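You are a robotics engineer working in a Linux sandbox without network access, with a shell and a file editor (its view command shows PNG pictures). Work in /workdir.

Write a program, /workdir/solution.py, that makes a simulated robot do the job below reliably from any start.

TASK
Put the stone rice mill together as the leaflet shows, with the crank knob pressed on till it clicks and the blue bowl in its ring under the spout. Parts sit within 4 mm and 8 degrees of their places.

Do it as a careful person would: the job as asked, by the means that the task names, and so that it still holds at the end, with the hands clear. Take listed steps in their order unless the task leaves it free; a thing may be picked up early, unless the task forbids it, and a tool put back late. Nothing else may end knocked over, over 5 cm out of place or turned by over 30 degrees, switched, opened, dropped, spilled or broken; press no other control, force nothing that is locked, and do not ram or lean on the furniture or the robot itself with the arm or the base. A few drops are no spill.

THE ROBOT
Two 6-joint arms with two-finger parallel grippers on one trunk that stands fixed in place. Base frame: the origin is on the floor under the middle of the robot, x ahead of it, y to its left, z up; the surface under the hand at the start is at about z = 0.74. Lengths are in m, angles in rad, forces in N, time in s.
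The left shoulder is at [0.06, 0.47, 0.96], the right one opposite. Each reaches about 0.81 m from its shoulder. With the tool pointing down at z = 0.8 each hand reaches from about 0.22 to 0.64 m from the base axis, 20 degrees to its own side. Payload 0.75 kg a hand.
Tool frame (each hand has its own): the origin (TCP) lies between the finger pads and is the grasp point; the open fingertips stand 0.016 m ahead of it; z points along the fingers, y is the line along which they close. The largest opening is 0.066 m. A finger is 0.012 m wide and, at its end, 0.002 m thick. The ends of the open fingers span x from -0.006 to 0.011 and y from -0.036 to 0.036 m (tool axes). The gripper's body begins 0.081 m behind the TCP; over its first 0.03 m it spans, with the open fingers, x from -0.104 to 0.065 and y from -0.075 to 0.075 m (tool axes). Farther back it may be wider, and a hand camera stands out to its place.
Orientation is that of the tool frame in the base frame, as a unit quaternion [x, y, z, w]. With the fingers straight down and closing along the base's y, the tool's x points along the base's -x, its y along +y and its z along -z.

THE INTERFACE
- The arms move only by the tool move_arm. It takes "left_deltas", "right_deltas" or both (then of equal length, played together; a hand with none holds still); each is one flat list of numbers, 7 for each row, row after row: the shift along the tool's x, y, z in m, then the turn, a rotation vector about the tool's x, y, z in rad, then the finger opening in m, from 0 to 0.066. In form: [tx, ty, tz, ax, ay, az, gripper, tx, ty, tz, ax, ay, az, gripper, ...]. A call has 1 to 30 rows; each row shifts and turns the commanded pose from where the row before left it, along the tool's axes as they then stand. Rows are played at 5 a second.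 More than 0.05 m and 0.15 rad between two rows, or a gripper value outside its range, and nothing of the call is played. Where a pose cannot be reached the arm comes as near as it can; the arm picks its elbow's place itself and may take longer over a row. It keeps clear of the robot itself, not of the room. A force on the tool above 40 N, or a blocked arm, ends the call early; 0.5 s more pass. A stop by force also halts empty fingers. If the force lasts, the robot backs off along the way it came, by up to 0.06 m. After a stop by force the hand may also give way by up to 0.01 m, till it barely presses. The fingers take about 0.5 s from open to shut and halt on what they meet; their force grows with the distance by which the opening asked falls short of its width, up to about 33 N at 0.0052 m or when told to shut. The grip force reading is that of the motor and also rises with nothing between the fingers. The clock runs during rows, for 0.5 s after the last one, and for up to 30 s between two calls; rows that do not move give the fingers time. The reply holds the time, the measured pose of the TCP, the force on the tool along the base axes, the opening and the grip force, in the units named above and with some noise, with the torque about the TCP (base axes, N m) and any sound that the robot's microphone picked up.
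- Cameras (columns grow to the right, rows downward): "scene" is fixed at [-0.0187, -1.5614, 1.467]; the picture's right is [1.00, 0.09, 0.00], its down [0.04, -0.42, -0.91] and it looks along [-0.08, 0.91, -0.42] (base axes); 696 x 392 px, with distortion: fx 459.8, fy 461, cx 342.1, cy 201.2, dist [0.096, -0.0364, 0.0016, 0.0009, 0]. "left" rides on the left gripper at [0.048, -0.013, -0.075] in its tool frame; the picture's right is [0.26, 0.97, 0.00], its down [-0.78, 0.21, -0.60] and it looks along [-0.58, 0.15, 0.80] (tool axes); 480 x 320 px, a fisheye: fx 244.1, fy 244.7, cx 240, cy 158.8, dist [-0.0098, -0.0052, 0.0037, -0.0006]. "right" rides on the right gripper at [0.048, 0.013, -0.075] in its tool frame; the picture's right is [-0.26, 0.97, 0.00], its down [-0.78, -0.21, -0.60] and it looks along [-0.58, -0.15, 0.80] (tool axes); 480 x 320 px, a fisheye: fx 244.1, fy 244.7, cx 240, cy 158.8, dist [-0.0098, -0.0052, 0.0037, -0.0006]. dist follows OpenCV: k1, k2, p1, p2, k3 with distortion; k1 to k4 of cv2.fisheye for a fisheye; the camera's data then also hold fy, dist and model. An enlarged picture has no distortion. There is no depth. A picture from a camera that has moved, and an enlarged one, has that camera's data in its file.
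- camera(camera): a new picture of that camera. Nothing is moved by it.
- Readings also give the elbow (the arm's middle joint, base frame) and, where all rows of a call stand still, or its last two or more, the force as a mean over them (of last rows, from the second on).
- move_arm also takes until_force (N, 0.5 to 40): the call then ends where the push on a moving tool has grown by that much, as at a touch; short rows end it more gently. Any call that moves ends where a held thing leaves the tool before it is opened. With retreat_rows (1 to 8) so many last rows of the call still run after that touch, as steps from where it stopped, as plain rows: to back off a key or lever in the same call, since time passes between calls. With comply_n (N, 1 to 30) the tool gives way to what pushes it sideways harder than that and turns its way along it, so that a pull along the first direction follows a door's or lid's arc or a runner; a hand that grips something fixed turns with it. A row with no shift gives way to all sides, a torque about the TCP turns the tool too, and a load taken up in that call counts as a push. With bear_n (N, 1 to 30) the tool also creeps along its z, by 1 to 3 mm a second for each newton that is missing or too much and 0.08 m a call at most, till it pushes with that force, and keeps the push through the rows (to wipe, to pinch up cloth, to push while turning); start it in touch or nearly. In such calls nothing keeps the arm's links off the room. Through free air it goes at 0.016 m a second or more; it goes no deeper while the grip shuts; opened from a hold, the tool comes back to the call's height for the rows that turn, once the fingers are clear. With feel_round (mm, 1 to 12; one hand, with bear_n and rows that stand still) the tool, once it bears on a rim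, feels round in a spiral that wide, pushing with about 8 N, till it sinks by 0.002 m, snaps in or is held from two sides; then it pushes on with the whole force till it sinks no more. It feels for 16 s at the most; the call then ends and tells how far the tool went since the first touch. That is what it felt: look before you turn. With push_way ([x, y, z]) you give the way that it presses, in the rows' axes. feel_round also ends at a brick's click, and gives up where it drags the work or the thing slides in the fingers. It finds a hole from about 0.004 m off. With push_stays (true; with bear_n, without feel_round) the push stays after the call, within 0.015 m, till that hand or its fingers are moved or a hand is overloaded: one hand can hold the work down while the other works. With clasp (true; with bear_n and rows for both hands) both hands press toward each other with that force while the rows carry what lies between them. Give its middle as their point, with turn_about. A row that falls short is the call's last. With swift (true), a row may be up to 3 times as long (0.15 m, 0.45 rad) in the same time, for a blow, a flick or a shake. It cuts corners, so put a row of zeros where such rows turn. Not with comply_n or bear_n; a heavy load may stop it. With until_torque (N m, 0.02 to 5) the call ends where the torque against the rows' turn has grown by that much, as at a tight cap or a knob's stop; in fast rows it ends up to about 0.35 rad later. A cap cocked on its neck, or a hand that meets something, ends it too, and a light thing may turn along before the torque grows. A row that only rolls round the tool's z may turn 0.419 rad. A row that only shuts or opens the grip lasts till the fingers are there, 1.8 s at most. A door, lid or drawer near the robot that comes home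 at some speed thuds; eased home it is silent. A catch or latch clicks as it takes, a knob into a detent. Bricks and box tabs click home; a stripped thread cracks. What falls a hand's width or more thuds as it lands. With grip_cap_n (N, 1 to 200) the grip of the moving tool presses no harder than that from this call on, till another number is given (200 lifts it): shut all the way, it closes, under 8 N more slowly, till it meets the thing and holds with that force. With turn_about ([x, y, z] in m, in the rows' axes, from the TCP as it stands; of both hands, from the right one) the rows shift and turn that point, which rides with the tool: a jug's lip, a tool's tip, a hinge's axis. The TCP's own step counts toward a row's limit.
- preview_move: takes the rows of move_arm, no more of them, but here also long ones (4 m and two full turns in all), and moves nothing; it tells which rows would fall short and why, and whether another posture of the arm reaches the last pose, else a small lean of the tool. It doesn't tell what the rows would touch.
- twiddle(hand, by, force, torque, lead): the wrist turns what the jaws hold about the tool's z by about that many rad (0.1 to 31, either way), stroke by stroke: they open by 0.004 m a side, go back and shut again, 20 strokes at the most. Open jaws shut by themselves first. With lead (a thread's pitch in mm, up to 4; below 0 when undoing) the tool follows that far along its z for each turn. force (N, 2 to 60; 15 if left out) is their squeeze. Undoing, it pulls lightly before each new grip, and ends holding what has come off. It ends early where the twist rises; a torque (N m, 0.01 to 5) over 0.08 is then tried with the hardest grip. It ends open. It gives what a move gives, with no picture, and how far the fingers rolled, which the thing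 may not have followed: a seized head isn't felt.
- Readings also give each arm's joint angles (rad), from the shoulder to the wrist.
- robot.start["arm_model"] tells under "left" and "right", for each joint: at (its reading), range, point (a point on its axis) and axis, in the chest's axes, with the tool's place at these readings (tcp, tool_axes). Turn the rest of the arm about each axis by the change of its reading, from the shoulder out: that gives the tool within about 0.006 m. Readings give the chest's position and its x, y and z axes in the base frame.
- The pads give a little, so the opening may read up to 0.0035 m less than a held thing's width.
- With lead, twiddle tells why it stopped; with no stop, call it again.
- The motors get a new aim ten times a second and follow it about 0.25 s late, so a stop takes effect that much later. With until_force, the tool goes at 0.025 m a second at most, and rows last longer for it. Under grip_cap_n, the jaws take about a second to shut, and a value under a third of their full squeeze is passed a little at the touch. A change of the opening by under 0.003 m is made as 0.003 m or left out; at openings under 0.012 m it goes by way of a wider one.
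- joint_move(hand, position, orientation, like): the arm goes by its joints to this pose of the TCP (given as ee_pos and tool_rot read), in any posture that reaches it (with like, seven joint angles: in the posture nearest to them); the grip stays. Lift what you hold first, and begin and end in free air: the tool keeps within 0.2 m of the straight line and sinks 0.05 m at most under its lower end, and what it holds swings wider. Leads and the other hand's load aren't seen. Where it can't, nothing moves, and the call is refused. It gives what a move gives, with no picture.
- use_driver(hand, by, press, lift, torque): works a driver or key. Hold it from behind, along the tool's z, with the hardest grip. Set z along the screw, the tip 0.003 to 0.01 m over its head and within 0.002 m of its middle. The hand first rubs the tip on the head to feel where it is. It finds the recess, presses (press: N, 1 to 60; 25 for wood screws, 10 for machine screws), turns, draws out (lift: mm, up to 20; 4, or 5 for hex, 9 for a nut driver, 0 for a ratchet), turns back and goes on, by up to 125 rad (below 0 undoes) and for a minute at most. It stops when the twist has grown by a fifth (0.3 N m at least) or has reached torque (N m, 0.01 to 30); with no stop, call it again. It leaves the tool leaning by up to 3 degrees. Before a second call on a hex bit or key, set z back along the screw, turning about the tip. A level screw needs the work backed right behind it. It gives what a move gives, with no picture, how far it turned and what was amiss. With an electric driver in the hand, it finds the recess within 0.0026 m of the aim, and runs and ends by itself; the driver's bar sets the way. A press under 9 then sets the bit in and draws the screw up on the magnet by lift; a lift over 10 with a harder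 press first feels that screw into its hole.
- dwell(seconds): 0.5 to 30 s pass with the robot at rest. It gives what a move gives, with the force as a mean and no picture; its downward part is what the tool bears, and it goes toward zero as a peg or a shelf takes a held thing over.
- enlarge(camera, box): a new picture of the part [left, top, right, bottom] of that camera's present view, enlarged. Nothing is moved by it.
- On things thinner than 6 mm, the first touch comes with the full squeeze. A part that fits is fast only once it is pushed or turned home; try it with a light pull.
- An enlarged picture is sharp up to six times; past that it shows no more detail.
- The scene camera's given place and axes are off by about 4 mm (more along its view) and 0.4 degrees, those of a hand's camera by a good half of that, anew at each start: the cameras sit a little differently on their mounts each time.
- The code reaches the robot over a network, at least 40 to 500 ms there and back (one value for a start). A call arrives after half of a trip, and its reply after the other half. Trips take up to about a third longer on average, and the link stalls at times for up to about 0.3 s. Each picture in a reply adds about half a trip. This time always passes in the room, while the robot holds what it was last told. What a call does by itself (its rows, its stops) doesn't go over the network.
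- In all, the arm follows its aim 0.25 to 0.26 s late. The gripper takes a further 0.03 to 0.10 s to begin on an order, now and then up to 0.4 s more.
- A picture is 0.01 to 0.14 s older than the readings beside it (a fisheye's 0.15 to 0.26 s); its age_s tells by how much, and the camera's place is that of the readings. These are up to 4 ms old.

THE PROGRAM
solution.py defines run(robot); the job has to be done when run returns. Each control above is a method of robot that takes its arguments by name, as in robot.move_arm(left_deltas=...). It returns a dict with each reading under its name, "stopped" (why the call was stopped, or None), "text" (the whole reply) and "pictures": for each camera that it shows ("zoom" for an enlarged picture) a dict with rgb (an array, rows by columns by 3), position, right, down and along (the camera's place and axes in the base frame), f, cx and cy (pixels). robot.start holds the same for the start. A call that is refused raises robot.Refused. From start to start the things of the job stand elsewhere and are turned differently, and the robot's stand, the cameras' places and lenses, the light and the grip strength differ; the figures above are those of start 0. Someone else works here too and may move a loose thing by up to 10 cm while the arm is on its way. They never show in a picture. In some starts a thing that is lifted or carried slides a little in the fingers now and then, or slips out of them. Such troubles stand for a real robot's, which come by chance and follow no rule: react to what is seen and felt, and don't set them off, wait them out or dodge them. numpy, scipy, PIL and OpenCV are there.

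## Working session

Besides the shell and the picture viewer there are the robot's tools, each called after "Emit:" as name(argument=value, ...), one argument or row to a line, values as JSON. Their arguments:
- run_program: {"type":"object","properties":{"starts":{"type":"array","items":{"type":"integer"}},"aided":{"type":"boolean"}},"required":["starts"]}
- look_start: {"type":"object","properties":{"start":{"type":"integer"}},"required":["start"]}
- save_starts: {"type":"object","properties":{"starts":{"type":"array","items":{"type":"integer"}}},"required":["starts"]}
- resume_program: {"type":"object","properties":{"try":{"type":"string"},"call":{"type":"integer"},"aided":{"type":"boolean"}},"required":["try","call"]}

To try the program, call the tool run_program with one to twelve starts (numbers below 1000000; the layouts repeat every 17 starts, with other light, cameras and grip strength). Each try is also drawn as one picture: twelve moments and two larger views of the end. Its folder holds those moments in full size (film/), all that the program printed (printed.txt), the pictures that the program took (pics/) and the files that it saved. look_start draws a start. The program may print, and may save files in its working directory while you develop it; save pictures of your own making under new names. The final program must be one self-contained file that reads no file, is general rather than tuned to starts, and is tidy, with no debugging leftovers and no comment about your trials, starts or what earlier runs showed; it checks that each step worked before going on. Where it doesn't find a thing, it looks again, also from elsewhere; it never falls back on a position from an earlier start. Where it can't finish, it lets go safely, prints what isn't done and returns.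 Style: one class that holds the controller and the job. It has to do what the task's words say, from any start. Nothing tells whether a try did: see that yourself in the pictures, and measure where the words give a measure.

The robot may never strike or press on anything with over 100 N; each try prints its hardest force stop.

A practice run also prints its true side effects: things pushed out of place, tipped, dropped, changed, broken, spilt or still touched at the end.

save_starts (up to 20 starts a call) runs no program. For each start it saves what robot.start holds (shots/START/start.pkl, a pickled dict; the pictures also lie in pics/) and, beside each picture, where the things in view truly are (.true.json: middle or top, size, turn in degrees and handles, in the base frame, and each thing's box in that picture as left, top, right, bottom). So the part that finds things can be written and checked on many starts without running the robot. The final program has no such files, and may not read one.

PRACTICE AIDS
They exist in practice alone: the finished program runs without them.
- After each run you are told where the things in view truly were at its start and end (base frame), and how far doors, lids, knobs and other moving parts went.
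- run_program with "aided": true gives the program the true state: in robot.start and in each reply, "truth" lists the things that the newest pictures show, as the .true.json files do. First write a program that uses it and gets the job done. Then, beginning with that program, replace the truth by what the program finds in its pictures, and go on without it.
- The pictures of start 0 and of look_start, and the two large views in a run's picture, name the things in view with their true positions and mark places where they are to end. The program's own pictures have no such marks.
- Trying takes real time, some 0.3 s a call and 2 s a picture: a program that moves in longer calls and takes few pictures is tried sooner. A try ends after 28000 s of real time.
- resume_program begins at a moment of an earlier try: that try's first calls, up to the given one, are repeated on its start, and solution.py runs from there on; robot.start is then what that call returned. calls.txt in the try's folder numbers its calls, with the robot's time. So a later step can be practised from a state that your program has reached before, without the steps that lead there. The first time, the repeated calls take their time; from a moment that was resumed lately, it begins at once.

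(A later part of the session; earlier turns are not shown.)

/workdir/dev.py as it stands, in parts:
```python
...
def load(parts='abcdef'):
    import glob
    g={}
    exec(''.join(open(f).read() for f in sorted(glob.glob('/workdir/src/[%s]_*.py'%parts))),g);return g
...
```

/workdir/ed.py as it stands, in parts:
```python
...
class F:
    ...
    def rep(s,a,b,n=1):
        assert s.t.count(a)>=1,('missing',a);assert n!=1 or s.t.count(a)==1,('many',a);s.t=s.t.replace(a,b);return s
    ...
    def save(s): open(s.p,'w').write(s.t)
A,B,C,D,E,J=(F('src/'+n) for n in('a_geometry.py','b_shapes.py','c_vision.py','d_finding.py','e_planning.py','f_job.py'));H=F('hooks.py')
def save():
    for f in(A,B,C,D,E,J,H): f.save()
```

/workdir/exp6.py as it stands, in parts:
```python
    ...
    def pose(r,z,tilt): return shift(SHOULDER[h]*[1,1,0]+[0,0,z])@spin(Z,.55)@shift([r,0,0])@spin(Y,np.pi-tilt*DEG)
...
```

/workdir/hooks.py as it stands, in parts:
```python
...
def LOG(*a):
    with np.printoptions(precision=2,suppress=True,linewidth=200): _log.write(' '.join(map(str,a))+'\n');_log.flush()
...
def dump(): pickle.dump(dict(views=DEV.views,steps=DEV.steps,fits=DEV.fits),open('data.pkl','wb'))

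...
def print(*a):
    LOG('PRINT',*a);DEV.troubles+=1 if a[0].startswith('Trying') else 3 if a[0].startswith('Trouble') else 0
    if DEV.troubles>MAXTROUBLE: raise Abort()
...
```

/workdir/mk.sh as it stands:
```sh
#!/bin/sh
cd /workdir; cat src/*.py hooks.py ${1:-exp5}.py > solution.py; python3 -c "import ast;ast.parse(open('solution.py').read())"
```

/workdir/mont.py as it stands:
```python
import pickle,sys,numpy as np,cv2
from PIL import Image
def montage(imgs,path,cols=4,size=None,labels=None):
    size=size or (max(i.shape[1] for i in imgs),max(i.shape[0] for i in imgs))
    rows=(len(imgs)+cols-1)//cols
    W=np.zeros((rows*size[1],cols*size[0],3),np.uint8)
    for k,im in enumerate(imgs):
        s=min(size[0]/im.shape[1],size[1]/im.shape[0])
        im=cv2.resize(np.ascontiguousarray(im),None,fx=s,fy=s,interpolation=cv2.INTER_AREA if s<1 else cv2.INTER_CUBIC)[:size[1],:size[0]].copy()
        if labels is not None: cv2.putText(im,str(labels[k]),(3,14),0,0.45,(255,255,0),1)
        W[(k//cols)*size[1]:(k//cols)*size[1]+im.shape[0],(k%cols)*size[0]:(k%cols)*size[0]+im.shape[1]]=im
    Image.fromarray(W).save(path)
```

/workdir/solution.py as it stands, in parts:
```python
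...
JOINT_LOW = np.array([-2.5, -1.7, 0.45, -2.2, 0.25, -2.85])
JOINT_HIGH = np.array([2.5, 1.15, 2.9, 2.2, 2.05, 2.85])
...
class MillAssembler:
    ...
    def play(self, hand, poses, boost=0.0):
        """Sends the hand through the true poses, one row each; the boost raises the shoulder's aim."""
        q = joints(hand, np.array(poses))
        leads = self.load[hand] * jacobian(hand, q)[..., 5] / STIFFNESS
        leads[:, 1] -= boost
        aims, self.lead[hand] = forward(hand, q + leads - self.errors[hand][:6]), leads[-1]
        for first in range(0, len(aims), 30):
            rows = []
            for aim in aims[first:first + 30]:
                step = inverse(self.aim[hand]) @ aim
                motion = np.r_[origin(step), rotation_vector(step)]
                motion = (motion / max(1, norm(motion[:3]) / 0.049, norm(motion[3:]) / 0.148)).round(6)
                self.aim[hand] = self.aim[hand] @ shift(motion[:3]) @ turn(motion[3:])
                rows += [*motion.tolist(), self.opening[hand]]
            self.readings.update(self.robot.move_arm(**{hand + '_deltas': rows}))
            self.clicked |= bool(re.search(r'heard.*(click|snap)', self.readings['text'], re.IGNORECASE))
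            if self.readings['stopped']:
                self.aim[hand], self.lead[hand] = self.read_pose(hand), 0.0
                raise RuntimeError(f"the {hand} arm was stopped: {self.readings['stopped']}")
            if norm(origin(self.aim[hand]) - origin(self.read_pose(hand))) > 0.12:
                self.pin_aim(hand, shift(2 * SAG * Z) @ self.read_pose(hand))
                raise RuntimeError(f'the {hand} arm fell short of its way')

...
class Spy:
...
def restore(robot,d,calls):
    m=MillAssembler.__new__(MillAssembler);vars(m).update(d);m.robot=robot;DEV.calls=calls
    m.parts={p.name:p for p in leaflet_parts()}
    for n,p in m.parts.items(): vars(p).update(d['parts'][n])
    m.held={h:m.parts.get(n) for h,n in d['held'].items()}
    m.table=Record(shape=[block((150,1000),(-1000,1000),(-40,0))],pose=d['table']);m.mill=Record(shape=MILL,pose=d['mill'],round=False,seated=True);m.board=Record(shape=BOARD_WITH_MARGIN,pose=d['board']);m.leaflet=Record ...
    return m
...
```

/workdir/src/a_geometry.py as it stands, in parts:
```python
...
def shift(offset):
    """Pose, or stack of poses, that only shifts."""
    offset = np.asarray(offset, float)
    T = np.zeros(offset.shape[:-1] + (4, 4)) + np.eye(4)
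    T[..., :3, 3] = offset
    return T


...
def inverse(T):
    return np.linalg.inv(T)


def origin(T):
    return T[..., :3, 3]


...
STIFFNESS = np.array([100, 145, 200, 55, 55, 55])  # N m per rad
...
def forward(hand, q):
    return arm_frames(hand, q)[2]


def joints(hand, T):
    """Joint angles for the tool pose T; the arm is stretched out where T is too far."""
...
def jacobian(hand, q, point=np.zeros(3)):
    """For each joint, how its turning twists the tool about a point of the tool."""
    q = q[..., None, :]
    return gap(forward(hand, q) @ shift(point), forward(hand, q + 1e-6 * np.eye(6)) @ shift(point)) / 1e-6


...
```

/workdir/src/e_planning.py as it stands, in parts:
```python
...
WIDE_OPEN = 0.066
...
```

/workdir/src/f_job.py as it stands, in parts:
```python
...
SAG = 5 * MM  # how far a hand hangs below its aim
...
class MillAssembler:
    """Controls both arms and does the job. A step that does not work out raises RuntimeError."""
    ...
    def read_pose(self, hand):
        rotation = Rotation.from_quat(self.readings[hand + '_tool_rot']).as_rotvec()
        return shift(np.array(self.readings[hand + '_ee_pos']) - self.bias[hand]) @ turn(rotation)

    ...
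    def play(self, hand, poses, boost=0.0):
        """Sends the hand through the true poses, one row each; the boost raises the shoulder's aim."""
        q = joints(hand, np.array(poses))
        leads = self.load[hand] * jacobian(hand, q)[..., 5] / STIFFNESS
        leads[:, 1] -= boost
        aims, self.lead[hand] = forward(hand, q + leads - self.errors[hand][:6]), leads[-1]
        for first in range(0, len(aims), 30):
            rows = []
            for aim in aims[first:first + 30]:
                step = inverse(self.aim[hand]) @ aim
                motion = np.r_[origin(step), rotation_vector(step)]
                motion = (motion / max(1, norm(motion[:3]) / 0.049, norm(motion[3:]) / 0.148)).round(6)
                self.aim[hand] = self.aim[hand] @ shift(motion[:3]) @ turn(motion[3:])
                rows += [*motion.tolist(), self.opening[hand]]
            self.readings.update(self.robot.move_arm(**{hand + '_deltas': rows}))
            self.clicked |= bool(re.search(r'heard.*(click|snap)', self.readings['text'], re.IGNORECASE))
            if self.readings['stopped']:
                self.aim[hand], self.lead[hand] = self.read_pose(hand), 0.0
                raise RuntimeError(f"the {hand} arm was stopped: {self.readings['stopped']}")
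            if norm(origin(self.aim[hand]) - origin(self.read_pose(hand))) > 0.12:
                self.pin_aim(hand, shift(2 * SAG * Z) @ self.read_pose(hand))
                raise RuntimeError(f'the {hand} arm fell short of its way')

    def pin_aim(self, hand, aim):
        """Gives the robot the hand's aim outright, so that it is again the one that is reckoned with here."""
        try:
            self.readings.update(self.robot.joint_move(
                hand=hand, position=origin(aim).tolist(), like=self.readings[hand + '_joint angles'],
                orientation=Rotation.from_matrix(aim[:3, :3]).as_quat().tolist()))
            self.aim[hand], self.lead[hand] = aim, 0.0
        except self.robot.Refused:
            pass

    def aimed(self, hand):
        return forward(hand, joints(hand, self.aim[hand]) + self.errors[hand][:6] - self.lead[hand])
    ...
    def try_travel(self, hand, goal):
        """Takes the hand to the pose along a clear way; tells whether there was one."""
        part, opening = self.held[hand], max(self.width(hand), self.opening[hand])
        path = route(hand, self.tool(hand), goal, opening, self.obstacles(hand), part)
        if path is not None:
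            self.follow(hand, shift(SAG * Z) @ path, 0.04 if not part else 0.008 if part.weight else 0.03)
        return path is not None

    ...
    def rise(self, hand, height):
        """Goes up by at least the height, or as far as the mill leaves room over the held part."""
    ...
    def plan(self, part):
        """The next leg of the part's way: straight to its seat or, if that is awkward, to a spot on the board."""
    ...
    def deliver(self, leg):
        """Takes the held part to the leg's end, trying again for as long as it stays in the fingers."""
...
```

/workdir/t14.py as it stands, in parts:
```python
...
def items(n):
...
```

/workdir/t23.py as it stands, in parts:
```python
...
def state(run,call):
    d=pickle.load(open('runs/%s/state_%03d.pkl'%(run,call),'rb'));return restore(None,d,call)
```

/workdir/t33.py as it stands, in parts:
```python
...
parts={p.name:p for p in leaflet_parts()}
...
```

```bash
cd /workdir; export OMP_NUM_THREADS=1; cat t23.py | head -30; cat dev.py | head -40; grep -n "STOP" -B12 -A25 runs/042_start152/log.txt | cut -c1-170 | head -80
```

```text
from dev import *
import glob
G={};src=''.join(open(f).read() for f in sorted(glob.glob('/workdir/src/*.py')))+open('/workdir/hooks.py').read().replace("open('log.txt','w')","sys.stdout");G['sys']=sys;exec(src,G);globals().update(G);del print;np.set_printoptions(precision=3)
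def state(run,call):
    d=pickle.load(open('runs/%s/state_%03d.pkl'%(run,call),'rb'));return restore(None,d,call)
import sys,pickle,numpy as np,cv2
sys.path.insert(0,'/workdir')
from mont import montage
np.set_printoptions(precision=2,suppress=True,linewidth=170)
def load(parts='abcdef'):
    import glob
    g={}
    exec(''.join(open(f).read() for f in sorted(glob.glob('/workdir/src/[%s]_*.py'%parts))),g);return g
def draw(g,view,bodies,S=1.0,others=(),gamma=0.75,cols=((0,255,0),(255,0,255),(0,255,255),(255,255,0)),spacing=5):
    img=np.clip(255*(np.clip(view.image-12,0,255)/255.)**gamma,0,255).astype(np.uint8)
    img=cv2.resize(img,None,fx=S,fy=S,interpolation=cv2.INTER_CUBIC)
    for k,b in enumerate(bodies):
        P,_=g['outline'](b,view,[o for o in (*bodies,*others) if o is not b],spacing)
        for p in g['project'](view,P):
            x,y=int(round((p[0]+.5)*S-.5)),int(round((p[1]+.5)*S-.5))
            if 0<=x<img.shape[1]-1 and 0<=y<img.shape[0]-1: img[y:y+(2 if S>1.2 else 1),x:x+(2 if S>1.2 else 1)]=cols[k%len(cols)]
    return img
def unpack(d):
    from types import SimpleNamespace as NS
    v=NS(**d);v.image=cv2.imdecode(d['image'],1).astype(np.float32)+12;v.directions={};v.colours=None;return v
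def datasets():
    import glob
    return {int(p.split('start')[1].split('/')[0]):p for p in sorted(glob.glob('/workdir/runs/00[89]_*/data.pkl'))}
def truth(start):
    from truth_dev import TRUTH
    return {t['name']:t for t in TRUTH[start%17]}
def shape_fit(G,make,par,items,fixed=(),rounds=((5,1.5),(4,1),(3,.7),(3,.6)),sig=(0.15,0.5),psig=2.0,keep=None):
    """items: (view, pose, others); make(par)->shape. every item's pose gives by sig (deg, mm)."""
    from types import SimpleNamespace as NS
    par=dict(par);keys=[k for k in par if k not in fixed];n=len(keys);P0=[T for _,T,_ in items];xp=np.zeros((len(items),6));g=NS(**G)
    pr=np.diag(1/np.r_[[sig[0]*g.DEG]*3,[sig[1]*g.MM]*3]**2)
    def raw(p,v,T,step):
        pcs=[pc for s in make(p) for pc in g.solid_rim(s,g.apply(g.inverse(T),g.origin(v.pose)),step)];P,Tn,N=(g.rotate(T,np.concatenate(c)) for c in zip(*pcs));return P+g.origin(T),Tn,N
    for L,s in rounds:
        data=[]
        for (v,T0,oth),x in zip(items,xp):
            c=g.apply(T0,make(par)[0].middle);T=g.twist(x,c)@T0;step=5.013*g.pixel_size(v,c);P,Tn,N=raw(par,v,T,step);ok=g.in_picture(v,g.project(v,P));eye=g.origin(v.pose)
            for b in(NS(shape=make(par),pose=T),*oth,*v.blockers): Q=P+3e-4*N;ok&=g.hit(b,Q,eye-Q)>1
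            if keep: ok&=keep(g.apply(g.inverse(T),P))
            if ok.sum()<3: data.append(None);continue
270-    s328 err [ 5.5 -7.  11. ] [ 0.1 -0.9 -0.2] aim [ 1.8  1.3 19.7] F [19.  1. -0.]
271-    s329 err [ 4.8 -7.7  7.1] [-0.2 -0.9 -1.5] aim [ 1.7  2.4 23.9] F [22. -1. -1.]
272-    s330 err [ 3.5 -2.3  1.4] [-0.2  0.1 -1.5] aim [ 1.3  9.4 23.2] F [20. -3. -1.]
273-    s331 err [ 3.8 -2.   0.3] [-0.2  0.1 -0.4] aim [ 1.5 16.7 23.2] F [21. -4.  0.]
274-    s332 err [ 3.1 -2.3 -1.2] [ 0.3 -0.  -0.3] aim [ 1.2 23.8 22. ] F [ 6. -5. -3.]
275-    s333 err [ 2.5 -6.8 -1.7] [ 0.1  0.2 -0.4] aim [ 0.7 26.5 20.3] F [17. -6.  0.]
276-    s334 err [  1.4 -10.2  -1.8] [ 0.1  0.2 -1.1] aim [ 0.4 26.1 18.6] F [ 8. -6.  1.]
277-    s335 err [ 0.  -9.9 -2.1] [-0.1  0.7 -2.5] aim [ 0.4 26.2 16.7] F [10. -5. -1.]
278-    s336 err [  0.1 -14.8  -5.6] [ 0.3  0.9 -2.9] aim [ 1.6 21.2 11.5] F [-15.  -5.  -2.]
279-    s337 err [ -0.7 -10.5  -4.6] [-0.   0.7 -3.8] aim [ 2.  16.8  7.8] F [-18.  -4.   0.]
280-    s338 err [ 0.3 -6.  -5.1] [ 0.1  0.8 -3.4] aim [ 2.1 12.2  4.2] F [-22.  -3.   2.]
281-  stone#49 c339 left -6.8 match 0.71
282:  STOP stopped in row 1 (left hand): the force on the tool passed its limit at 40 N (the readings are from after the stop); the commanded pose is now the measured one
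283-  RAISE play the left arm was stopped: stopped in row 1 (left hand): the force on the tool passed its limit at 40 N (the readings are from after the stop); the comman
284-PRINT Trouble: the left arm was stopped: stopped in row 1 (left hand): the force on the tool passed its limit at 40 N (the readings are from after the stop); the comm
285-    rose 63 of 50
286-  fingers 344 66.0 -> 66.0  0N
287-  stone#50 c348 left -4.4 match 0.77
288- push_bar c348 -4.4
289-  poke left [86. 25. 30.] [-0.18 -0.18 -0.97]
290-  watch 2 0.25
291-    s353 err [ -0.2  -1.5 -25.1] [-0.  -1.  -0.4] aim [ 0.2 -2.2 10.9] F [9. 1. 4.]
292-    s354 err [ 1.3 -1.3 -5.8] [ 0.1 -1.2 -0.4] aim [ 1.3 -3.1 21.2] F [21. -1.  1.]
293-    s355 err [ 0.3 -0.1 -4.8] [ 0.1 -0.8 -0.3] aim [ 1.2 -2.8 20.8] F [20. -0.  1.]
294-    s356 err [ 0.   0.6 -1.9] [ 0.  -0.7 -0.1] aim [ 1.2 -2.2 22.2] F [21. -1.  0.]
295-    s357 err [-0.1  0.6 -2. ] [ 0.2 -0.5 -0. ] aim [ 1.1 -1.8 20.6] F [16. -1. -0.]
296-    s358 err [-0.5 -0.4 -0.3] [-0.3 -0.4  0. ] aim [ 0.7 -2.4 20.8] F [20. -1. -0.]
297-  approached c358 [-0.6  0.  -0.3]
298-    s359 err [-0.8 -6.5  1.5] [-0.5 -0.2  0. ] aim [ 2.   1.1 22.4] F [16. -1. -1.]
299-    s360 err [-1.3 -8.   0.1] [-0.2  0.1 -1.3] aim [ 2.5  0.4 22.7] F [ 7. -1. -1.]
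300-    s361 err [ 0.3 -3.2 -0.5] [-0.2  0.1 -1.9] aim [ 3.8  0.7 22.4] F [ 0. -0. -3.]
301-    s362 err [-1.7 -1.6 -6.9] [ 0.1  0.8 -0.8] aim [ 2.5  1.2 15.6] F [-12.   0.  -3.]
302-    s363 err [-1.9 -0.6 -6.5] [ 0.1  0.9 -0.5] aim [1.3 1.5 9.1] F [-14.  -0.  -2.]
303-    s364 err [-0.3 -0.1 -2. ] [ 0.2  0.2 -0.7] aim [1.9 2.2 8.8] F [-12.  -1.   0.]
304-  stone#51 c365 left -4.7 match 0.73
305-    s366 err [-1.2 -1.7 -0.6] [ 0.2  0.1 -0.2] aim [2.  2.9 8.7] F [-21.  -1.  -1.]
306-    s367 err [-0.6 -0.1 -0.8] [ 0.2 -0.1 -0.3] aim [2.2 4.1 8.1] F [-22.  -1.  -0.]
307-    s368 err [-0.5  0.1 -0.6] [ 0.1 -0.1 -0.4] aim [2.5 5.4 7.7] F [-8. -0.  3.]
```

```bash
cd /workdir; export OMP_NUM_THREADS=1; cat > t41.py <<'EOF'
from t23 import *
m=state('047_start217',279);e=state('047_start217',341);st=m.parts['stone']
D=pickle.load(open('runs/047_start217/data.pkl','rb'))
leg=m.plan(st);h='left'
S=[s for s in D['steps'] if s['call']==301][0]
st.in_hand=e.parts['stone'].in_hand;m.held[h]=st;m.load[h]=st.weight;m.opening[h]=0
m.tool=lambda hand,T=m.tool:shift(.01*Z)@S['tool'] if hand==h else T(hand);m.aimed=lambda hand:shift(.015*Z)@S['tool'];m.width=lambda hand:.026
def play(hand,poses,boost=0):
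    q=joints(hand,np.array(poses))
    for i,(a,p) in enumerate(zip(q,poses)): print(i+1,a,origin(p),(q[i]-q[max(i-1,0)])[:3])
m.play=play
above=shift(leg.place.lift*Z)@leg.leave.pose@inverse(st.in_hand);print(leg.place.lift,st.depth,st.lead_ins)
MillAssembler.try_travel(m,h,shift(SAG*Z)@above)
EOF
python3 t41.py 2>&1 | cut -c1-140
```

```text
PLAN stone left cost 3.4 25 seat t=364 cpu 4.1
0.038000000000000006 0.018000000000000002 [[0. 0. 0.]]
1 [-0.427  0.756  1.249  0.34   1.414 -2.35 ] [0.516 0.335 0.829] [0. 0. 0.]
2 [-0.427  0.756  1.227  0.339  1.435 -2.343] [0.519 0.333 0.835] [-0.     0.    -0.022]
3 [-0.427  0.757  1.2    0.338  1.46  -2.334] [0.522 0.332 0.843] [ 0.     0.    -0.027]
4 [-0.427  0.757  1.172  0.337  1.485 -2.325] [0.524 0.331 0.85 ] [ 0.     0.001 -0.028]
5 [-0.427  0.757  1.145  0.336  1.511 -2.316] [0.527 0.33  0.857] [-0.     0.    -0.027]
6 [-0.427  0.758  1.118  0.336  1.536 -2.307] [0.529 0.329 0.865] [-0.     0.    -0.027]
7 [-0.427  0.758  1.091  0.336  1.562 -2.298] [0.531 0.328 0.873] [ 0.     0.001 -0.028]
8 [-0.427  0.758  1.064  0.336  1.587 -2.289] [0.533 0.327 0.88 ] [-0.     0.    -0.027]
9 [-0.427  0.759  1.036  0.336  1.612 -2.281] [0.535 0.326 0.888] [ 0.     0.    -0.027]
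10 [-0.427  0.76   1.008  0.336  1.638 -2.272] [0.537 0.325 0.896] [ 0.     0.001 -0.028]
11 [-0.427  0.76   0.981  0.337  1.663 -2.263] [0.538 0.325 0.904] [-0.     0.    -0.027]
12 [-0.427  0.76   0.954  0.338  1.689 -2.254] [0.539 0.324 0.912] [-0.     0.001 -0.028]
13 [-0.427  0.761  0.926  0.339  1.715 -2.245] [0.54  0.324 0.92 ] [ 0.     0.001 -0.028]
14 [-0.427  0.761  0.898  0.341  1.74  -2.235] [0.541 0.323 0.928] [ 0.     0.    -0.027]
15 [-0.427  0.762  0.87   0.342  1.766 -2.226] [0.542 0.323 0.936] [-0.     0.001 -0.028]
16 [-0.427  0.763  0.842  0.344  1.791 -2.217] [0.542 0.323 0.944] [-0.     0.001 -0.028]
17 [-0.427  0.763  0.815  0.346  1.817 -2.207] [0.543 0.323 0.952] [ 0.     0.    -0.028]
18 [-0.427  0.764  0.787  0.349  1.843 -2.198] [0.543 0.322 0.96 ] [ 0.     0.001 -0.028]
19 [-0.428  0.765  0.761  0.352  1.864 -2.185] [0.543 0.322 0.967] [-0.     0.001 -0.025]
20 [-0.43   0.765  0.761  0.359  1.854 -2.157] [0.545 0.322 0.967] [-0.003  0.    -0.   ]
21 [-0.433  0.765  0.761  0.366  1.844 -2.128] [0.547 0.321 0.967] [-0.002 -0.    -0.   ]
22 [-0.435  0.765  0.761  0.372  1.833 -2.099] [0.549 0.32  0.967] [-0.003  0.    -0.   ]
23 [-0.438  0.765  0.761  0.378  1.823 -2.071] [0.551 0.319 0.967] [-0.002 -0.    -0.   ]
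24 [-0.44   0.765  0.76   0.383  1.812 -2.043] [0.553 0.318 0.967] [-0.003  0.    -0.   ]
25 [-0.443  0.765  0.76   0.389  1.801 -2.014] [0.555 0.317 0.967] [-0.002 -0.    -0.   ]
26 [-0.445  0.765  0.76   0.394  1.79  -1.986] [0.557 0.316 0.967] [-0.002  0.    -0.   ]
27 [-0.448  0.765  0.76   0.398  1.779 -1.958] [0.559 0.314 0.967] [-0.002 -0.    -0.   ]
28 [-0.45   0.765  0.76   0.402  1.767 -1.931] [0.561 0.313 0.967] [-0.002  0.    -0.   ]
29 [-0.453  0.765  0.759  0.406  1.756 -1.903] [0.563 0.312 0.967] [-0.002 -0.    -0.   ]
30 [-0.455  0.765  0.759  0.41   1.744 -1.875] [0.565 0.31  0.967] [-0.002  0.    -0.   ]
31 [-0.457  0.765  0.759  0.413  1.733 -1.848] [0.567 0.308 0.967] [-0.002 -0.    -0.   ]
32 [-0.46   0.765  0.759  0.416  1.721 -1.82 ] [0.569 0.307 0.967] [-0.002  0.    -0.   ]
33 [-0.462  0.765  0.759  0.419  1.709 -1.793] [0.571 0.305 0.967] [-0.002  0.    -0.   ]
34 [-0.465  0.765  0.759  0.421  1.697 -1.766] [0.573 0.303 0.967] [-0.002  0.    -0.   ]
35 [-0.467  0.765  0.758  0.423  1.685 -1.738] [0.575 0.301 0.967] [-0.002 -0.    -0.   ]
36 [-0.47   0.765  0.758  0.424  1.673 -1.711] [0.577 0.299 0.967] [-0.002  0.    -0.   ]
37 [-0.472  0.765  0.758  0.425  1.661 -1.684] [0.579 0.297 0.967] [-0.002 -0.    -0.   ]
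38 [-0.474  0.765  0.758  0.426  1.649 -1.657] [0.581 0.295 0.968] [-0.002  0.    -0.   ]
39 [-0.477  0.765  0.758  0.427  1.637 -1.63 ] [0.583 0.293 0.968] [-0.002 -0.    -0.   ]
40 [-0.479  0.765  0.758  0.427  1.625 -1.603] [0.585 0.291 0.968] [-0.002  0.    -0.   ]
41 [-0.481  0.765  0.757  0.427  1.613 -1.576] [0.586 0.288 0.968] [-0.002 -0.    -0.   ]
42 [-0.484  0.765  0.757  0.426  1.601 -1.549] [0.588 0.286 0.968] [-0.002  0.    -0.   ]
43 [-0.486  0.765  0.757  0.426  1.589 -1.522] [0.59  0.283 0.968] [-0.002 -0.    -0.   ]
44 [-0.489  0.765  0.757  0.425  1.576 -1.495] [0.591 0.281 0.968] [-0.002  0.    -0.   ]
45 [-0.491  0.765  0.757  0.423  1.564 -1.467] [0.593 0.278 0.968] [-0.002 -0.    -0.   ]
46 [-0.493  0.765  0.757  0.421  1.552 -1.44 ] [0.595 0.275 0.968] [-0.002 -0.    -0.   ]
47 [-0.496  0.765  0.756  0.419  1.541 -1.413] [0.596 0.273 0.968] [-0.002  0.    -0.   ]
48 [-0.498  0.765  0.756  0.417  1.529 -1.386] [0.597 0.27  0.968] [-0.002 -0.    -0.   ]
49 [-0.5    0.765  0.756  0.414  1.517 -1.359] [0.599 0.267 0.968] [-0.002  0.    -0.   ]
50 [-0.503  0.765  0.756  0.411  1.505 -1.332] [0.6   0.264 0.968] [-0.002 -0.    -0.   ]
51 [-0.505  0.765  0.756  0.407  1.493 -1.304] [0.601 0.261 0.968] [-0.002  0.    -0.   ]
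52 [-0.507  0.765  0.756  0.404  1.482 -1.277] [0.602 0.258 0.968] [-0.002 -0.    -0.   ]
53 [-0.51   0.765  0.755  0.4    1.47  -1.249] [0.604 0.255 0.968] [-0.002  0.    -0.   ]
54 [-0.512  0.765  0.755  0.395  1.459 -1.222] [0.605 0.252 0.968] [-0.002 -0.    -0.   ]
55 [-0.514  0.765  0.755  0.39   1.448 -1.194] [0.606 0.248 0.968] [-0.002  0.    -0.   ]
56 [-0.517  0.765  0.755  0.385  1.437 -1.166] [0.607 0.245 0.968] [-0.002 -0.    -0.   ]
57 [-0.519  0.765  0.755  0.38   1.426 -1.138] [0.607 0.242 0.968] [-0.002  0.    -0.   ]
58 [-0.521  0.765  0.755  0.374  1.415 -1.111] [0.608 0.238 0.968] [-0.002 -0.     0.   ]
59 [-0.524  0.765  0.754  0.368  1.405 -1.082] [0.609 0.235 0.969] [-0.002  0.    -0.   ]
60 [-0.526  0.765  0.754  0.362  1.394 -1.054] [0.609 0.232 0.969] [-0.002 -0.     0.   ]
61 [-0.528  0.765  0.754  0.355  1.384 -1.026] [0.61  0.228 0.969] [-0.002  0.    -0.   ]
62 [-0.531  0.765  0.754  0.348  1.374 -0.998] [0.61  0.225 0.969] [-0.002 -0.     0.   ]
63 [-0.533  0.765  0.754  0.341  1.364 -0.969] [0.611 0.221 0.969] [-0.002  0.    -0.   ]
64 [-0.535  0.765  0.754  0.334  1.354 -0.94 ] [0.611 0.218 0.969] [-0.002 -0.     0.   ]
65 [-0.537  0.765  0.753  0.326  1.345 -0.912] [0.611 0.214 0.969] [-0.002  0.    -0.   ]
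66 [-0.54   0.765  0.753  0.318  1.336 -0.883] [0.611 0.21  0.969] [-0.002 -0.     0.   ]
67 [-0.542  0.765  0.753  0.309  1.327 -0.854] [0.611 0.207 0.969] [-0.002  0.    -0.   ]
68 [-0.545  0.765  0.753  0.3    1.318 -0.824] [0.611 0.203 0.969] [-0.002 -0.     0.   ]
69 [-0.547  0.765  0.753  0.291  1.309 -0.795] [0.611 0.199 0.969] [-0.002  0.    -0.   ]
70 [-0.549  0.765  0.753  0.282  1.301 -0.765] [0.611 0.196 0.969] [-0.002 -0.    -0.   ]
71 [-0.551  0.765  0.752  0.272  1.293 -0.736] [0.611 0.192 0.969] [-0.002  0.    -0.   ]
72 [-0.554  0.765  0.752  0.263  1.286 -0.706] [0.61  0.188 0.969] [-0.002 -0.    -0.   ]
73 [-0.556  0.765  0.752  0.252  1.278 -0.676] [0.61  0.184 0.969] [-0.002  0.    -0.   ]
74 [-0.559  0.765  0.752  0.242  1.271 -0.646] [0.609 0.181 0.969] [-0.002 -0.    -0.   ]
75 [-0.561  0.765  0.752  0.231  1.264 -0.616] [0.609 0.177 0.969] [-0.002  0.    -0.   ]
76 [-0.563  0.765  0.752  0.221  1.258 -0.585] [0.608 0.173 0.969] [-0.002 -0.    -0.   ]
77 [-0.566  0.765  0.751  0.21   1.252 -0.555] [0.607 0.169 0.969] [-0.002  0.    -0.   ]
78 [-0.568  0.765  0.751  0.198  1.246 -0.524] [0.606 0.166 0.969] [-0.002 -0.    -0.   ]
79 [-0.57   0.765  0.751  0.187  1.24  -0.494] [0.605 0.162 0.97 ] [-0.002  0.    -0.   ]
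80 [-0.573  0.766  0.75   0.175  1.235 -0.463] [0.604 0.158 0.97 ] [-0.002  0.    -0.001]
81 [-0.575  0.766  0.749  0.163  1.231 -0.432] [0.603 0.154 0.97 ] [-0.002  0.001 -0.001]
82 [-0.578  0.768  0.746  0.151  1.228 -0.401] [0.602 0.151 0.97 ] [-0.002  0.002 -0.003]
83 [-0.58   0.77   0.741  0.139  1.226 -0.369] [0.601 0.147 0.97 ] [-0.002  0.003 -0.005]
84 [-0.582  0.773  0.736  0.126  1.224 -0.338] [0.6   0.143 0.97 ] [-0.002  0.003 -0.005]
85 [-0.585  0.775  0.731  0.114  1.223 -0.306] [0.599 0.139 0.97 ] [-0.002  0.003 -0.005]
86 [-0.587  0.778  0.727  0.101  1.222 -0.275] [0.597 0.135 0.97 ] [-0.002  0.002 -0.005]
87 [-0.59   0.78   0.722  0.088  1.222 -0.243] [0.596 0.131 0.97 ] [-0.002  0.003 -0.005]
88 [-0.592  0.783  0.717  0.075  1.222 -0.212] [0.594 0.128 0.97 ] [-0.002  0.002 -0.005]
89 [-0.595  0.785  0.712  0.063  1.222 -0.18 ] [0.593 0.124 0.97 ] [-0.002  0.003 -0.005]
90 [-0.597  0.788  0.708  0.05   1.222 -0.149] [0.591 0.12  0.97 ] [-0.002  0.002 -0.005]
91 [-0.599  0.79   0.703  0.037  1.223 -0.117] [0.589 0.117 0.97 ] [-0.002  0.003 -0.005]
92 [-0.602  0.793  0.698  0.024  1.225 -0.086] [0.588 0.113 0.97 ] [-0.002  0.002 -0.005]
93 [-0.604  0.795  0.693  0.011  1.227 -0.055] [0.586 0.109 0.97 ] [-0.002  0.003 -0.005]
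94 [-0.607  0.798  0.689 -0.002  1.229 -0.023] [0.584 0.106 0.97 ] [-0.003  0.002 -0.004]
95 [-0.609  0.8    0.684 -0.015  1.231  0.008] [0.582 0.102 0.97 ] [-0.003  0.003 -0.005]
96 [-0.612  0.802  0.68  -0.028  1.234  0.039] [0.579 0.099 0.97 ] [-0.003  0.002 -0.004]
97 [-0.614  0.805  0.675 -0.041  1.237  0.07 ] [0.577 0.096 0.97 ] [-0.003  0.003 -0.005]
98 [-0.617  0.807  0.67  -0.054  1.241  0.101] [0.575 0.092 0.971] [-0.003  0.002 -0.004]
99 [-0.62   0.81   0.665 -0.066  1.245  0.132] [0.573 0.089 0.971] [-0.003  0.003 -0.005]
100 [-0.622  0.812  0.661 -0.079  1.249  0.162] [0.57  0.086 0.971] [-0.003  0.002 -0.004]
101 [-0.625  0.814  0.656 -0.091  1.254  0.193] [0.568 0.083 0.971] [-0.003  0.003 -0.005]
102 [-0.627  0.817  0.652 -0.104  1.259  0.223] [0.565 0.08  0.971] [-0.003  0.002 -0.004]
103 [-0.63   0.819  0.647 -0.116  1.264  0.253] [0.562 0.076 0.971] [-0.003  0.002 -0.005]
104 [-0.633  0.821  0.643 -0.128  1.27   0.284] [0.56  0.074 0.971] [-0.003  0.002 -0.004]
105 [-0.635  0.824  0.639 -0.14   1.276  0.314] [0.557 0.071 0.971] [-0.003  0.002 -0.005]
106 [-0.638  0.826  0.634 -0.152  1.283  0.343] [0.554 0.068 0.971] [-0.003  0.002 -0.004]
107 [-0.64   0.828  0.63  -0.164  1.289  0.373] [0.551 0.065 0.971] [-0.003  0.002 -0.004]
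108 [-0.643  0.83   0.626 -0.173  1.295  0.397] [0.549 0.063 0.971] [-0.002  0.002 -0.004]
109 [-0.644  0.831  0.624 -0.177  1.298  0.408] [0.548 0.062 0.971] [-0.001  0.001 -0.002]
110 [-0.644  0.831  0.624 -0.177  1.298  0.408] [0.548 0.062 0.971] [ 0. -0.  0.]
```

```bash
cd /workdir; export OMP_NUM_THREADS=1; cat > exp9.py <<'EOF'

def run(robot):
    import builtins
    d=pickle.load(open('/workdir/runs/047_start217/state_279.pkl','rb'));e=pickle.load(open('/workdir/runs/047_start217/state_341.pkl','rb'))
    m=restore(Spy(robot),d,305);m.readings=dict(robot.start);h='left'
    builtins.print(robot.start['text'][:900])
    r=robot.preview_move(left_deltas=[0,0,0,0,0,0,0]);builtins.print({k:v for k,v in r.items() if k!='pictures'})
EOF
./mk.sh exp9; tail -5 solution.py | cut -c1-100
```

```text
    import builtins
    d=pickle.load(open('/workdir/runs/047_start217/state_279.pkl','rb'));e=pickle.load(open('/workdi
    m=restore(Spy(robot),d,305);m.readings=dict(robot.start);h='left'
    builtins.print(robot.start['text'][:900])
    r=robot.preview_move(left_deltas=[0,0,0,0,0,0,0]);builtins.print({k:v for k,v in r.items() if k!
```

Emit:
resume_program(
  try="047_start217",
  call=305,
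)

```text
start 217: the program ran to its end; ended at 407 s after 1 calls; force stops 1, the hardest at 40 N; side effects: mill runner is still touched; mill runner does not stay where it was left; picture: runs/048_start217/film.png
truly, at the start (base frame, m): mill base middle [0.541, 0.001, 0.808], turned -90.0 degrees; pivot peg middle [0.377, -0.421, 0.748], turned -175.0 degrees; bronze bush middle [0.46, -0.361, 0.761], turned 28.0 degrees; top stone middle [0.507, 0.321, 0.782], turned -76.0 degrees; crank pin middle [0.469, -0.293, 0.797], turned 65.0 degrees; crank grip middle [0.406, 0.192, 0.779], turned -109.0 degrees; rice hopper middle [0.701, -0.304, 0.773], turned -114.0 degrees; small blue bowl middle [0.324, 0.05, 0.773], turned -146.0 degrees; crank knob middle [0.328, 0.38, 0.762], turned -33.0 degrees; mill board middle [0.501, 0.028, 0.753], turned -90.0 degrees
truly, at the end (base frame, m): mill base middle [0.541, 0.001, 0.808], turned -90.0 degrees; pivot peg middle [0.541, 0.058, 0.863], turned -101.0 degrees; bronze bush middle [0.541, 0.057, 0.873], turned 72.0 degrees; top stone middle [0.566, 0.287, 0.919], turned -109.0 degrees; crank pin middle [0.469, -0.293, 0.797], turned 65.0 degrees; crank grip middle [0.406, 0.192, 0.779], turned -109.0 degrees; rice hopper middle [0.701, -0.304, 0.773], turned -114.0 degrees; small blue bowl middle [0.324, 0.05, 0.773], turned -146.0 degrees; crank knob middle [0.328, 0.38, 0.762], turned -33.0 degrees; mill leaflet middle [0.862, 0.296, 0.873], turned -91.0 degrees; mill board middle [0.501, 0.028, 0.753], turned -90.0 degrees
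time: 407.1
left_ee_pos: [0.5729, 0.3005, 0.9519]
left_tool_rot: [-0.578, 0.784, 0.152, 0.172]
left_ft_force: [0.2, 0.8, -7.7]
left_moment: [0.19, -0.01, 0.04]
left_gripper_width: 0.0258
left_finger_force: 32.9
left_joint angles: [0.478, 0.801, 0.0, 0.756, -0.449, 1.702, 1.714]
left_elbow: [0.288, 0.3522, 1.126]
right_ee_pos: [0.2961, -0.4221, 1.0845]
right_tool_rot: [-0.13, 0.991, 0.002, -0.025]
right_ft_force: [3.4, 0.2, 3.1]
right_moment: [-0.03, 0.25, -0.03]
right_gripper_width: 0.066
right_finger_force: 0.1
right_joint angles: [0.194, -0.354, 0.0, 1.852, 0.007, 1.695, -0.066]
right_elbow: [0.0128, -0.4789, 1.2621]
left joints allow a turn about the tool's z of: [4.712, -1.222]
chest position: [0.0001, 0.0002, 0.9601]
chest axes: [[1.0, 0.0, -0.0003], [0.0, 1.0, -0.0001], [0.0003, 0.0001, 1.0]]
stops so far: 1, the hardest at 40 N
stopped in row 10 (left hand): the force on the tool 
{'stopped': None, 'text': 'every row is in reach', 'every row is in reach': ''}
```

```bash
cd /workdir; export OMP_NUM_THREADS=1; cp -r src src_c11a; cat ed.py; cat > e1.py <<'EOF'
from ed import *
J.rep('''            if self.readings['stopped']:
                self.aim[hand], self.lead[hand] = self.read_pose(hand), 0.0
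                raise RuntimeError(f"the {hand} arm was stopped: {self.readings['stopped']}")
''','''            if self.readings['stopped']:
                self.handle_stop(hand)
''')
J.rep('''    def pin_aim(self, hand, aim):
        """Gives the robot the hand's aim outright, so that it is again the one that is reckoned with here."""
        try:
''','''    def handle_stop(self, hand):
        """Takes up the aim that a stop has left. A load drags the hand off that aim, so it is then set anew."""
        reason, lead = self.readings['stopped'], self.lead[hand]
        self.aim[hand], self.lead[hand] = self.read_pose(hand), 0.0
        if self.load[hand] > 0:
            self.pin_aim(hand, forward(hand, joints(hand, self.aim[hand]) + lead), lead)
        raise RuntimeError(f'the {hand} arm was stopped: {reason}')

    def pin_aim(self, hand, aim, lead=0.0):
        """Gives the robot the hand's aim outright, so that it is again the one that is reckoned with here."""
        try:
''')
J.rep('''            self.aim[hand], self.lead[hand] = aim, 0.0
        except self.robot.Refused:
            pass
''','''        except self.robot.Refused:
            return
        self.aim[hand], self.lead[hand] = (self.read_pose(hand), 0.0) if self.readings['stopped'] else (aim, lead)
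''')
save()
EOF
python3 e1.py; cat > exp9.py <<'EOF'

def run(robot):
    d=pickle.load(open('/workdir/runs/047_start217/state_279.pkl','rb'));e=pickle.load(open('/workdir/runs/047_start217/state_341.pkl','rb'))
    m=restore(Spy(robot),d,305);h='left';st=m.parts['stone'];leg=m.plan(st);m.readings=dict(robot.start)
    m.opening={'left':0.0,'right':WIDE_OPEN};st.in_hand=e['parts']['stone']['in_hand'];m.held[h]=st;m.load[h]=st.weight
    m.lead[h]=st.weight*jacobian(h,joints(h,m.read_pose(h)))[...,5]/STIFFNESS
    LOG(m.readings['text'][-300:]);LOG('before',m.readings['left_joint angles'],m.readings['left_ee_pos'])
    try: m.handle_stop(h)
    except RuntimeError as t: LOG(t)
    LOG('after',m.readings['left_joint angles'],m.readings['left_ee_pos'],m.readings['time'],m.readings['left_ft_force'],m.readings['text'][-200:])
    try:
        m.rise(h,0.008);m.deliver(leg)
    except Exception: LOG(traceback.format_exc()[-700:])
    dump()
EOF
./mk.sh exp9
```

```text
# helper for editing src files
class F:
    def __init__(s,p): s.p='/workdir/'+p;s.t=open(s.p).read()
    def rep(s,a,b,n=1):
        assert s.t.count(a)>=1,('missing',a);assert n!=1 or s.t.count(a)==1,('many',a);s.t=s.t.replace(a,b);return s
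    def cut(s,a,b,new):
        assert s.t.count(a)==1,('count',s.t.count(a),a);i=s.t.index(a);j=s.t.index(b,i) if b else len(s.t);s.t=s.t[:i]+new+s.t[j:];return s
    def save(s): open(s.p,'w').write(s.t)
A,B,C,D,E,J=(F('src/'+n) for n in('a_geometry.py','b_shapes.py','c_vision.py','d_finding.py','e_planning.py','f_job.py'));H=F('hooks.py')
def save():
    for f in(A,B,C,D,E,J,H): f.save()
```

Emit:
resume_program(
  try="047_start217",
  call=305,
)

```text
start 217: the program ran to its end; ended at 453 s after 33 calls; force stops 1, the hardest at 40 N; side effects: mill runner is still touched; picture: runs/049_start217/film.png
truly, at the start (base frame, m): mill base middle [0.541, 0.001, 0.808], turned -90.0 degrees; pivot peg middle [0.377, -0.421, 0.748], turned -175.0 degrees; bronze bush middle [0.46, -0.361, 0.761], turned 28.0 degrees; top stone middle [0.507, 0.321, 0.782], turned -76.0 degrees; crank pin middle [0.469, -0.293, 0.797], turned 65.0 degrees; crank grip middle [0.406, 0.192, 0.779], turned -109.0 degrees; rice hopper middle [0.701, -0.304, 0.773], turned -114.0 degrees; small blue bowl middle [0.324, 0.05, 0.773], turned -146.0 degrees; crank knob middle [0.328, 0.38, 0.762], turned -33.0 degrees; mill board middle [0.501, 0.028, 0.753], turned -90.0 degrees
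truly, at the end (base frame, m): mill base middle [0.541, 0.001, 0.808], turned -90.0 degrees; bronze bush middle [0.541, 0.057, 0.873], turned 72.0 degrees; top stone middle [0.529, 0.086, 0.991], turned 120.0 degrees; crank pin middle [0.469, -0.293, 0.797], turned 65.0 degrees; crank grip middle [0.406, 0.192, 0.779], turned -109.0 degrees; rice hopper middle [0.701, -0.304, 0.773], turned -114.0 degrees; small blue bowl middle [0.324, 0.05, 0.773], turned -146.0 degrees; crank knob middle [0.328, 0.38, 0.762], turned -33.0 degrees; mill board middle [0.501, 0.028, 0.753], turned -90.0 degrees; mill leaflet middle [0.862, 0.296, 0.873], turned -91.0 degrees
```

```bash
cd /workdir; cut -c1-200 runs/049_start217/log.txt
```

```text
PLAN stone left cost 3.4 25 seat t=364 cpu 5.1
[0.0001, 0.0002, 0.9601]
chest axes: [[1.0, 0.0, -0.0003], [0.0, 1.0, -0.0001], [0.0003, 0.0001, 1.0]]
stops so far: 1, the hardest at 40 N
stopped in row 10 (left hand): the force on the tool passed its limit at 40 N (the readings are from after the stop); the commanded pose is now the measured one
before [0.478, 0.801, 0.0, 0.756, -0.449, 1.702, 1.714] [0.5729, 0.3005, 0.9519]
the left arm was stopped: stopped in row 10 (left hand): the force on the tool passed its limit at 40 N (the readings are from after the stop); the commanded pose is now the measured one
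after [0.478, 0.805, 0.0, 0.754, -0.449, 1.709, 1.71] [0.5721, 0.3013, 0.9504] 413.1 [-8.2, 4.5, -16.5] .066]
right_elbow: [0.0128, -0.4789, 1.2621]
chest position: [0.0001, 0.0002, 0.9601]
chest axes: [[1.0, 0.0, -0.0002], [0.0, 1.0, -0.0001], [0.0002, 0.0001, 1.0]]
stops so far: 1, the hardest at 40 N
    rose 21 of 8
    rose 14 of 0
 insert 308 25 [-0.64  0.82  0.81 -0.18  1.11  0.45]
  carried c311 [ -6.2  -3.3 -15.9] [-0.64  0.82  0.61 -0.14  1.28  0.41]
  TEXT right hand out of reach, approached as far as the arm can: row 5 (row 5: joint 5 at its end (1 is at the shoulder); short by 0.042 m and 0.087 rad)
  RAISE play the right arm fell short of its way
  load#0 c314 stone 0.79 slid [0. 0. 0.] [ 0.   0.1 -0.1] tilt 2.4 cpu 0.1
PRINT Trying again: the right arm fell short of its way.
    rose 25 of 0
 insert 315 25 [-0.64  0.82  0.81 -0.18  1.11  0.45]
  TEXT right hand out of reach, approached as far as the arm can: row 1 (row 1: joint 5 at its end (1 is at the shoulder); short by 0.02 m and 0.017 rad)
  RAISE play the right arm fell short of its way
  load#1 c318 stone 0.79 slid [-0.1  0.1  0. ] [-0.  -0.1  0. ] tilt 2.4 cpu 0.1
PRINT Trying again: the right arm fell short of its way.
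    rose 8 of 0
 insert 319 25 [-0.64  0.82  0.81 -0.18  1.11  0.45]
  TEXT right hand out of reach, approached as far as the arm can: row 1 (row 1: joint 5 at its end (1 is at the shoulder); short by 0.019 m and 0.017 rad)
  RAISE play the right arm fell short of its way
  load#2 c322 stone 0.77 slid [-0.  -0.1 -0. ] [ 0.1 -0.  -0. ] tilt 1.6 cpu 0.1
PRINT Trying again: the right arm fell short of its way.
    rose 1 of 0
 insert 323 25 [-0.64  0.82  0.81 -0.18  1.11  0.45]
  TEXT right hand out of reach, approached as far as the arm can: row 1 (row 1: joint 5 at its end (1 is at the shoulder); short by 0.02 m and 0.017 rad)
  RAISE play the right arm fell short of its way
  load#3 c326 stone 0.77 slid [-0.  0. -0.] [-0.  -0.   0.1] tilt 1.6 cpu 0.1
PRINT Trying again: the right arm fell short of its way.
    rose -0 of 0
 insert 327 25 [-0.64  0.82  0.81 -0.18  1.11  0.45]
  TEXT right hand out of reach, approached as far as the arm can: row 1 (row 1: joint 5 at its end (1 is at the shoulder); short by 0.018 m and 0.017 rad)
  RAISE play the right arm fell short of its way
  load#4 c330 stone 0.78 slid [-0. -0.  0.] [ 0. -0.  0.] tilt 1.7 cpu 0.1
PRINT Trying again: the right arm fell short of its way.
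    rose 3 of 0
 insert 331 25 [-0.64  0.82  0.81 -0.18  1.11  0.45]
  TEXT right hand out of reach, approached as far as the arm can: row 1 (row 1: joint 5 at its end (1 is at the shoulder); short by 0.021 m and 0.017 rad)
  RAISE play the right arm fell short of its way
  load#5 c334 stone 0.77 slid [-0. -0. -0.] [ 0.   0.  -0.1] tilt 1.6 cpu 0.1
PRINT Trying again: the right arm fell short of its way.
    rose 0 of 0
 insert 335 25 [-0.64  0.82  0.81 -0.18  1.11  0.45]
  TEXT right hand out of reach, approached as far as the arm can: row 1 (row 1: joint 5 at its end (1 is at the shoulder); short by 0.02 m and 0.017 rad)
  RAISE play the right arm fell short of its way
  load#6 c338 stone 0.78 slid [0. 0. 0.] [-0.  -0.   0.1] tilt 1.6 cpu 0.1
PRINT Trying again: the right arm fell short of its way.
Traceback (most recent call last):
  File "solution.py", line 2037, in run
    m.rise(h,0.008);m.deliver(leg)
                    ~~~~~~~~~^^^^^
  File "solution.py", line 1831, in deliver
    raise RuntimeError(f'the {part.name} could not be brought to its place')
RuntimeError: the stone could not be brought to its place
```

```bash
cd /workdir; export OMP_NUM_THREADS=1; sed -n 112,175p src/a_geometry.py
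```

```text
def span(reach, step):
    """Values about zero, at most one step apart, out to the reach on both sides."""
    return np.linspace(-reach, reach, 2 * int(np.ceil(reach / step)) + 1)


# -------------------------------------------------------------- kinematics

HANDS = ('left', 'right')
SHOULDER = {'left': np.array([0.06, 0.47, 0.96]), 'right': np.array([0.06, -0.47, 0.96])}
UPPER_ARM, FOREARM, HAND_LENGTH = np.array([0.0595, 0.0, 0.3]), 0.3, 0.1998
MOUNT = {'left': np.array([47.7, -12.55, -75]) * MM, 'right': np.array([47.7, 12.55, -75]) * MM}
JOINT_LOW = np.array([-2.5, -1.7, 0.45, -2.2, 0.25, -2.85])
JOINT_HIGH = np.array([2.5, 1.15, 2.9, 2.2, 2.05, 2.85])
STIFFNESS = np.array([100, 145, 200, 55, 55, 55])  # N m per rad


def other(hand):
    return 'left' if hand == 'right' else 'right'


def arm_frames(hand, q):
    """Poses of the elbow, the wrist and the tool at the joint angles q."""
    elbow = shift(SHOULDER[hand]) @ spin(Z, q[..., 0]) @ spin(Y, q[..., 1]) @ shift(UPPER_ARM)
    wrist = elbow @ spin(Y, q[..., 2]) @ shift(FOREARM * Z)
    tool = wrist @ spin(Z, q[..., 3]) @ spin(Y, q[..., 4]) @ spin(Z, q[..., 5]) @ shift(HAND_LENGTH * Z)
    return elbow, wrist, tool


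def forward(hand, q):
    return arm_frames(hand, q)[2]


def joints(hand, T):
    """Joint angles for the tool pose T; the arm is stretched out where T is too far."""
    wrist = origin(T) - HAND_LENGTH * T[..., :3, 2] - SHOULDER[hand]
    upper, crook = norm(UPPER_ARM), np.arctan2(UPPER_ARM[0], UPPER_ARM[2])
    bend = np.arccos(np.clip((norm(wrist) ** 2 - upper ** 2 - FOREARM ** 2) / (2 * upper * FOREARM), -1, 1))
    waist = heading(wrist)
    lean = (np.arctan2(norm(wrist[..., :2]), wrist[..., 2])
            - np.arctan2(FOREARM * np.sin(bend), upper + FOREARM * np.cos(bend)))
    M = spin(Y, -lean - bend) @ spin(Z, -waist) @ T
    return np.stack([waist, lean - crook, bend + crook, heading(M[..., :3, 2]),
                     np.arccos(np.clip(M[..., 2, 2], -1, 1)), np.arctan2(M[..., 2, 1], -M[..., 2, 0])], -1)


def jacobian(hand, q, point=np.zeros(3)):
    """For each joint, how its turning twists the tool about a point of the tool."""
    q = q[..., None, :]
    return gap(forward(hand, q) @ shift(point), forward(hand, q + 1e-6 * np.eye(6)) @ shift(point)) / 1e-6


def joint_room(q):
    """How far the nearest joint is from the end of its working range."""
    return np.minimum(q - JOINT_LOW, JOINT_HIGH - q).min(-1)
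```

```bash
cd /workdir; export OMP_NUM_THREADS=1; cat > e1.py <<'EOF'
from ed import *
J.rep('''                self.pin_aim(hand, shift(2 * SAG * Z) @ self.read_pose(hand))
''','''                here = joints(hand, shift(2 * SAG * Z) @ self.read_pose(hand))
                self.pin_aim(hand, forward(hand, np.clip(here, JOINT_LOW, JOINT_HIGH)))
''')
save()
EOF
python3 e1.py; sed -i "s/^    m.lead\[h\]=/    m.aim['right']=e['aim']['right']*0+shift([0.31,-0.42,1.08+SAG])@spin(Z,0.2)@spin(Y,np.pi);m.aim['right']=forward('right',joints('right',m.aim['right'])-m.errors['right'][:6]);m.lead['right']=0.0\n    m.lead[h]=/" exp9.py; ./mk.sh exp9; tail -14 solution.py | cut -c1-150
```

```text
def run(robot):
    d=pickle.load(open('/workdir/runs/047_start217/state_279.pkl','rb'));e=pickle.load(open('/workdir/runs/047_start217/state_341.pkl','rb'))
    m=restore(Spy(robot),d,305);h='left';st=m.parts['stone'];leg=m.plan(st);m.readings=dict(robot.start)
    m.opening={'left':0.0,'right':WIDE_OPEN};st.in_hand=e['parts']['stone']['in_hand'];m.held[h]=st;m.load[h]=st.weight
    m.aim['right']=e['aim']['right']*0+shift([0.31,-0.42,1.08+SAG])@spin(Z,0.2)@spin(Y,np.pi);m.aim['right']=forward('right',joints('right',m.aim['rig
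    m.lead[h]=st.weight*jacobian(h,joints(h,m.read_pose(h)))[...,5]/STIFFNESS
    LOG(m.readings['text'][-300:]);LOG('before',m.readings['left_joint angles'],m.readings['left_ee_pos'])
    try: m.handle_stop(h)
    except RuntimeError as t: LOG(t)
    LOG('after',m.readings['left_joint angles'],m.readings['left_ee_pos'],m.readings['time'],m.readings['left_ft_force'],m.readings['text'][-200:])
    try:
        m.rise(h,0.008);m.deliver(leg)
    except Exception: LOG(traceback.format_exc()[-700:])
    dump()
```

Emit:
resume_program(
  try="047_start217",
  call=305,
)

```text
start 217: the program ran to its end; ended at 471 s after 45 calls; force stops 1, the hardest at 40 N; side effects: none; picture: runs/050_start217/film.png
truly, at the start (base frame, m): mill base middle [0.541, 0.001, 0.808], turned -90.0 degrees; pivot peg middle [0.377, -0.421, 0.748], turned -175.0 degrees; bronze bush middle [0.46, -0.361, 0.761], turned 28.0 degrees; top stone middle [0.507, 0.321, 0.782], turned -76.0 degrees; crank pin middle [0.469, -0.293, 0.797], turned 65.0 degrees; crank grip middle [0.406, 0.192, 0.779], turned -109.0 degrees; rice hopper middle [0.701, -0.304, 0.773], turned -114.0 degrees; small blue bowl middle [0.324, 0.05, 0.773], turned -146.0 degrees; crank knob middle [0.328, 0.38, 0.762], turned -33.0 degrees; mill board middle [0.501, 0.028, 0.753], turned -90.0 degrees
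truly, at the end (base frame, m): mill base middle [0.541, 0.001, 0.808], turned -90.0 degrees; top stone middle [0.533, 0.075, 0.894], turned 120.0 degrees; crank pin middle [0.469, -0.293, 0.797], turned 65.0 degrees; crank grip middle [0.406, 0.192, 0.779], turned -109.0 degrees; rice hopper middle [0.701, -0.304, 0.773], turned -114.0 degrees; small blue bowl middle [0.324, 0.05, 0.773], turned -146.0 degrees; crank knob middle [0.328, 0.38, 0.762], turned -33.0 degrees; mill board middle [0.501, 0.028, 0.753], turned -90.0 degrees; mill leaflet middle [0.862, 0.296, 0.873], turned -91.0 degrees
```

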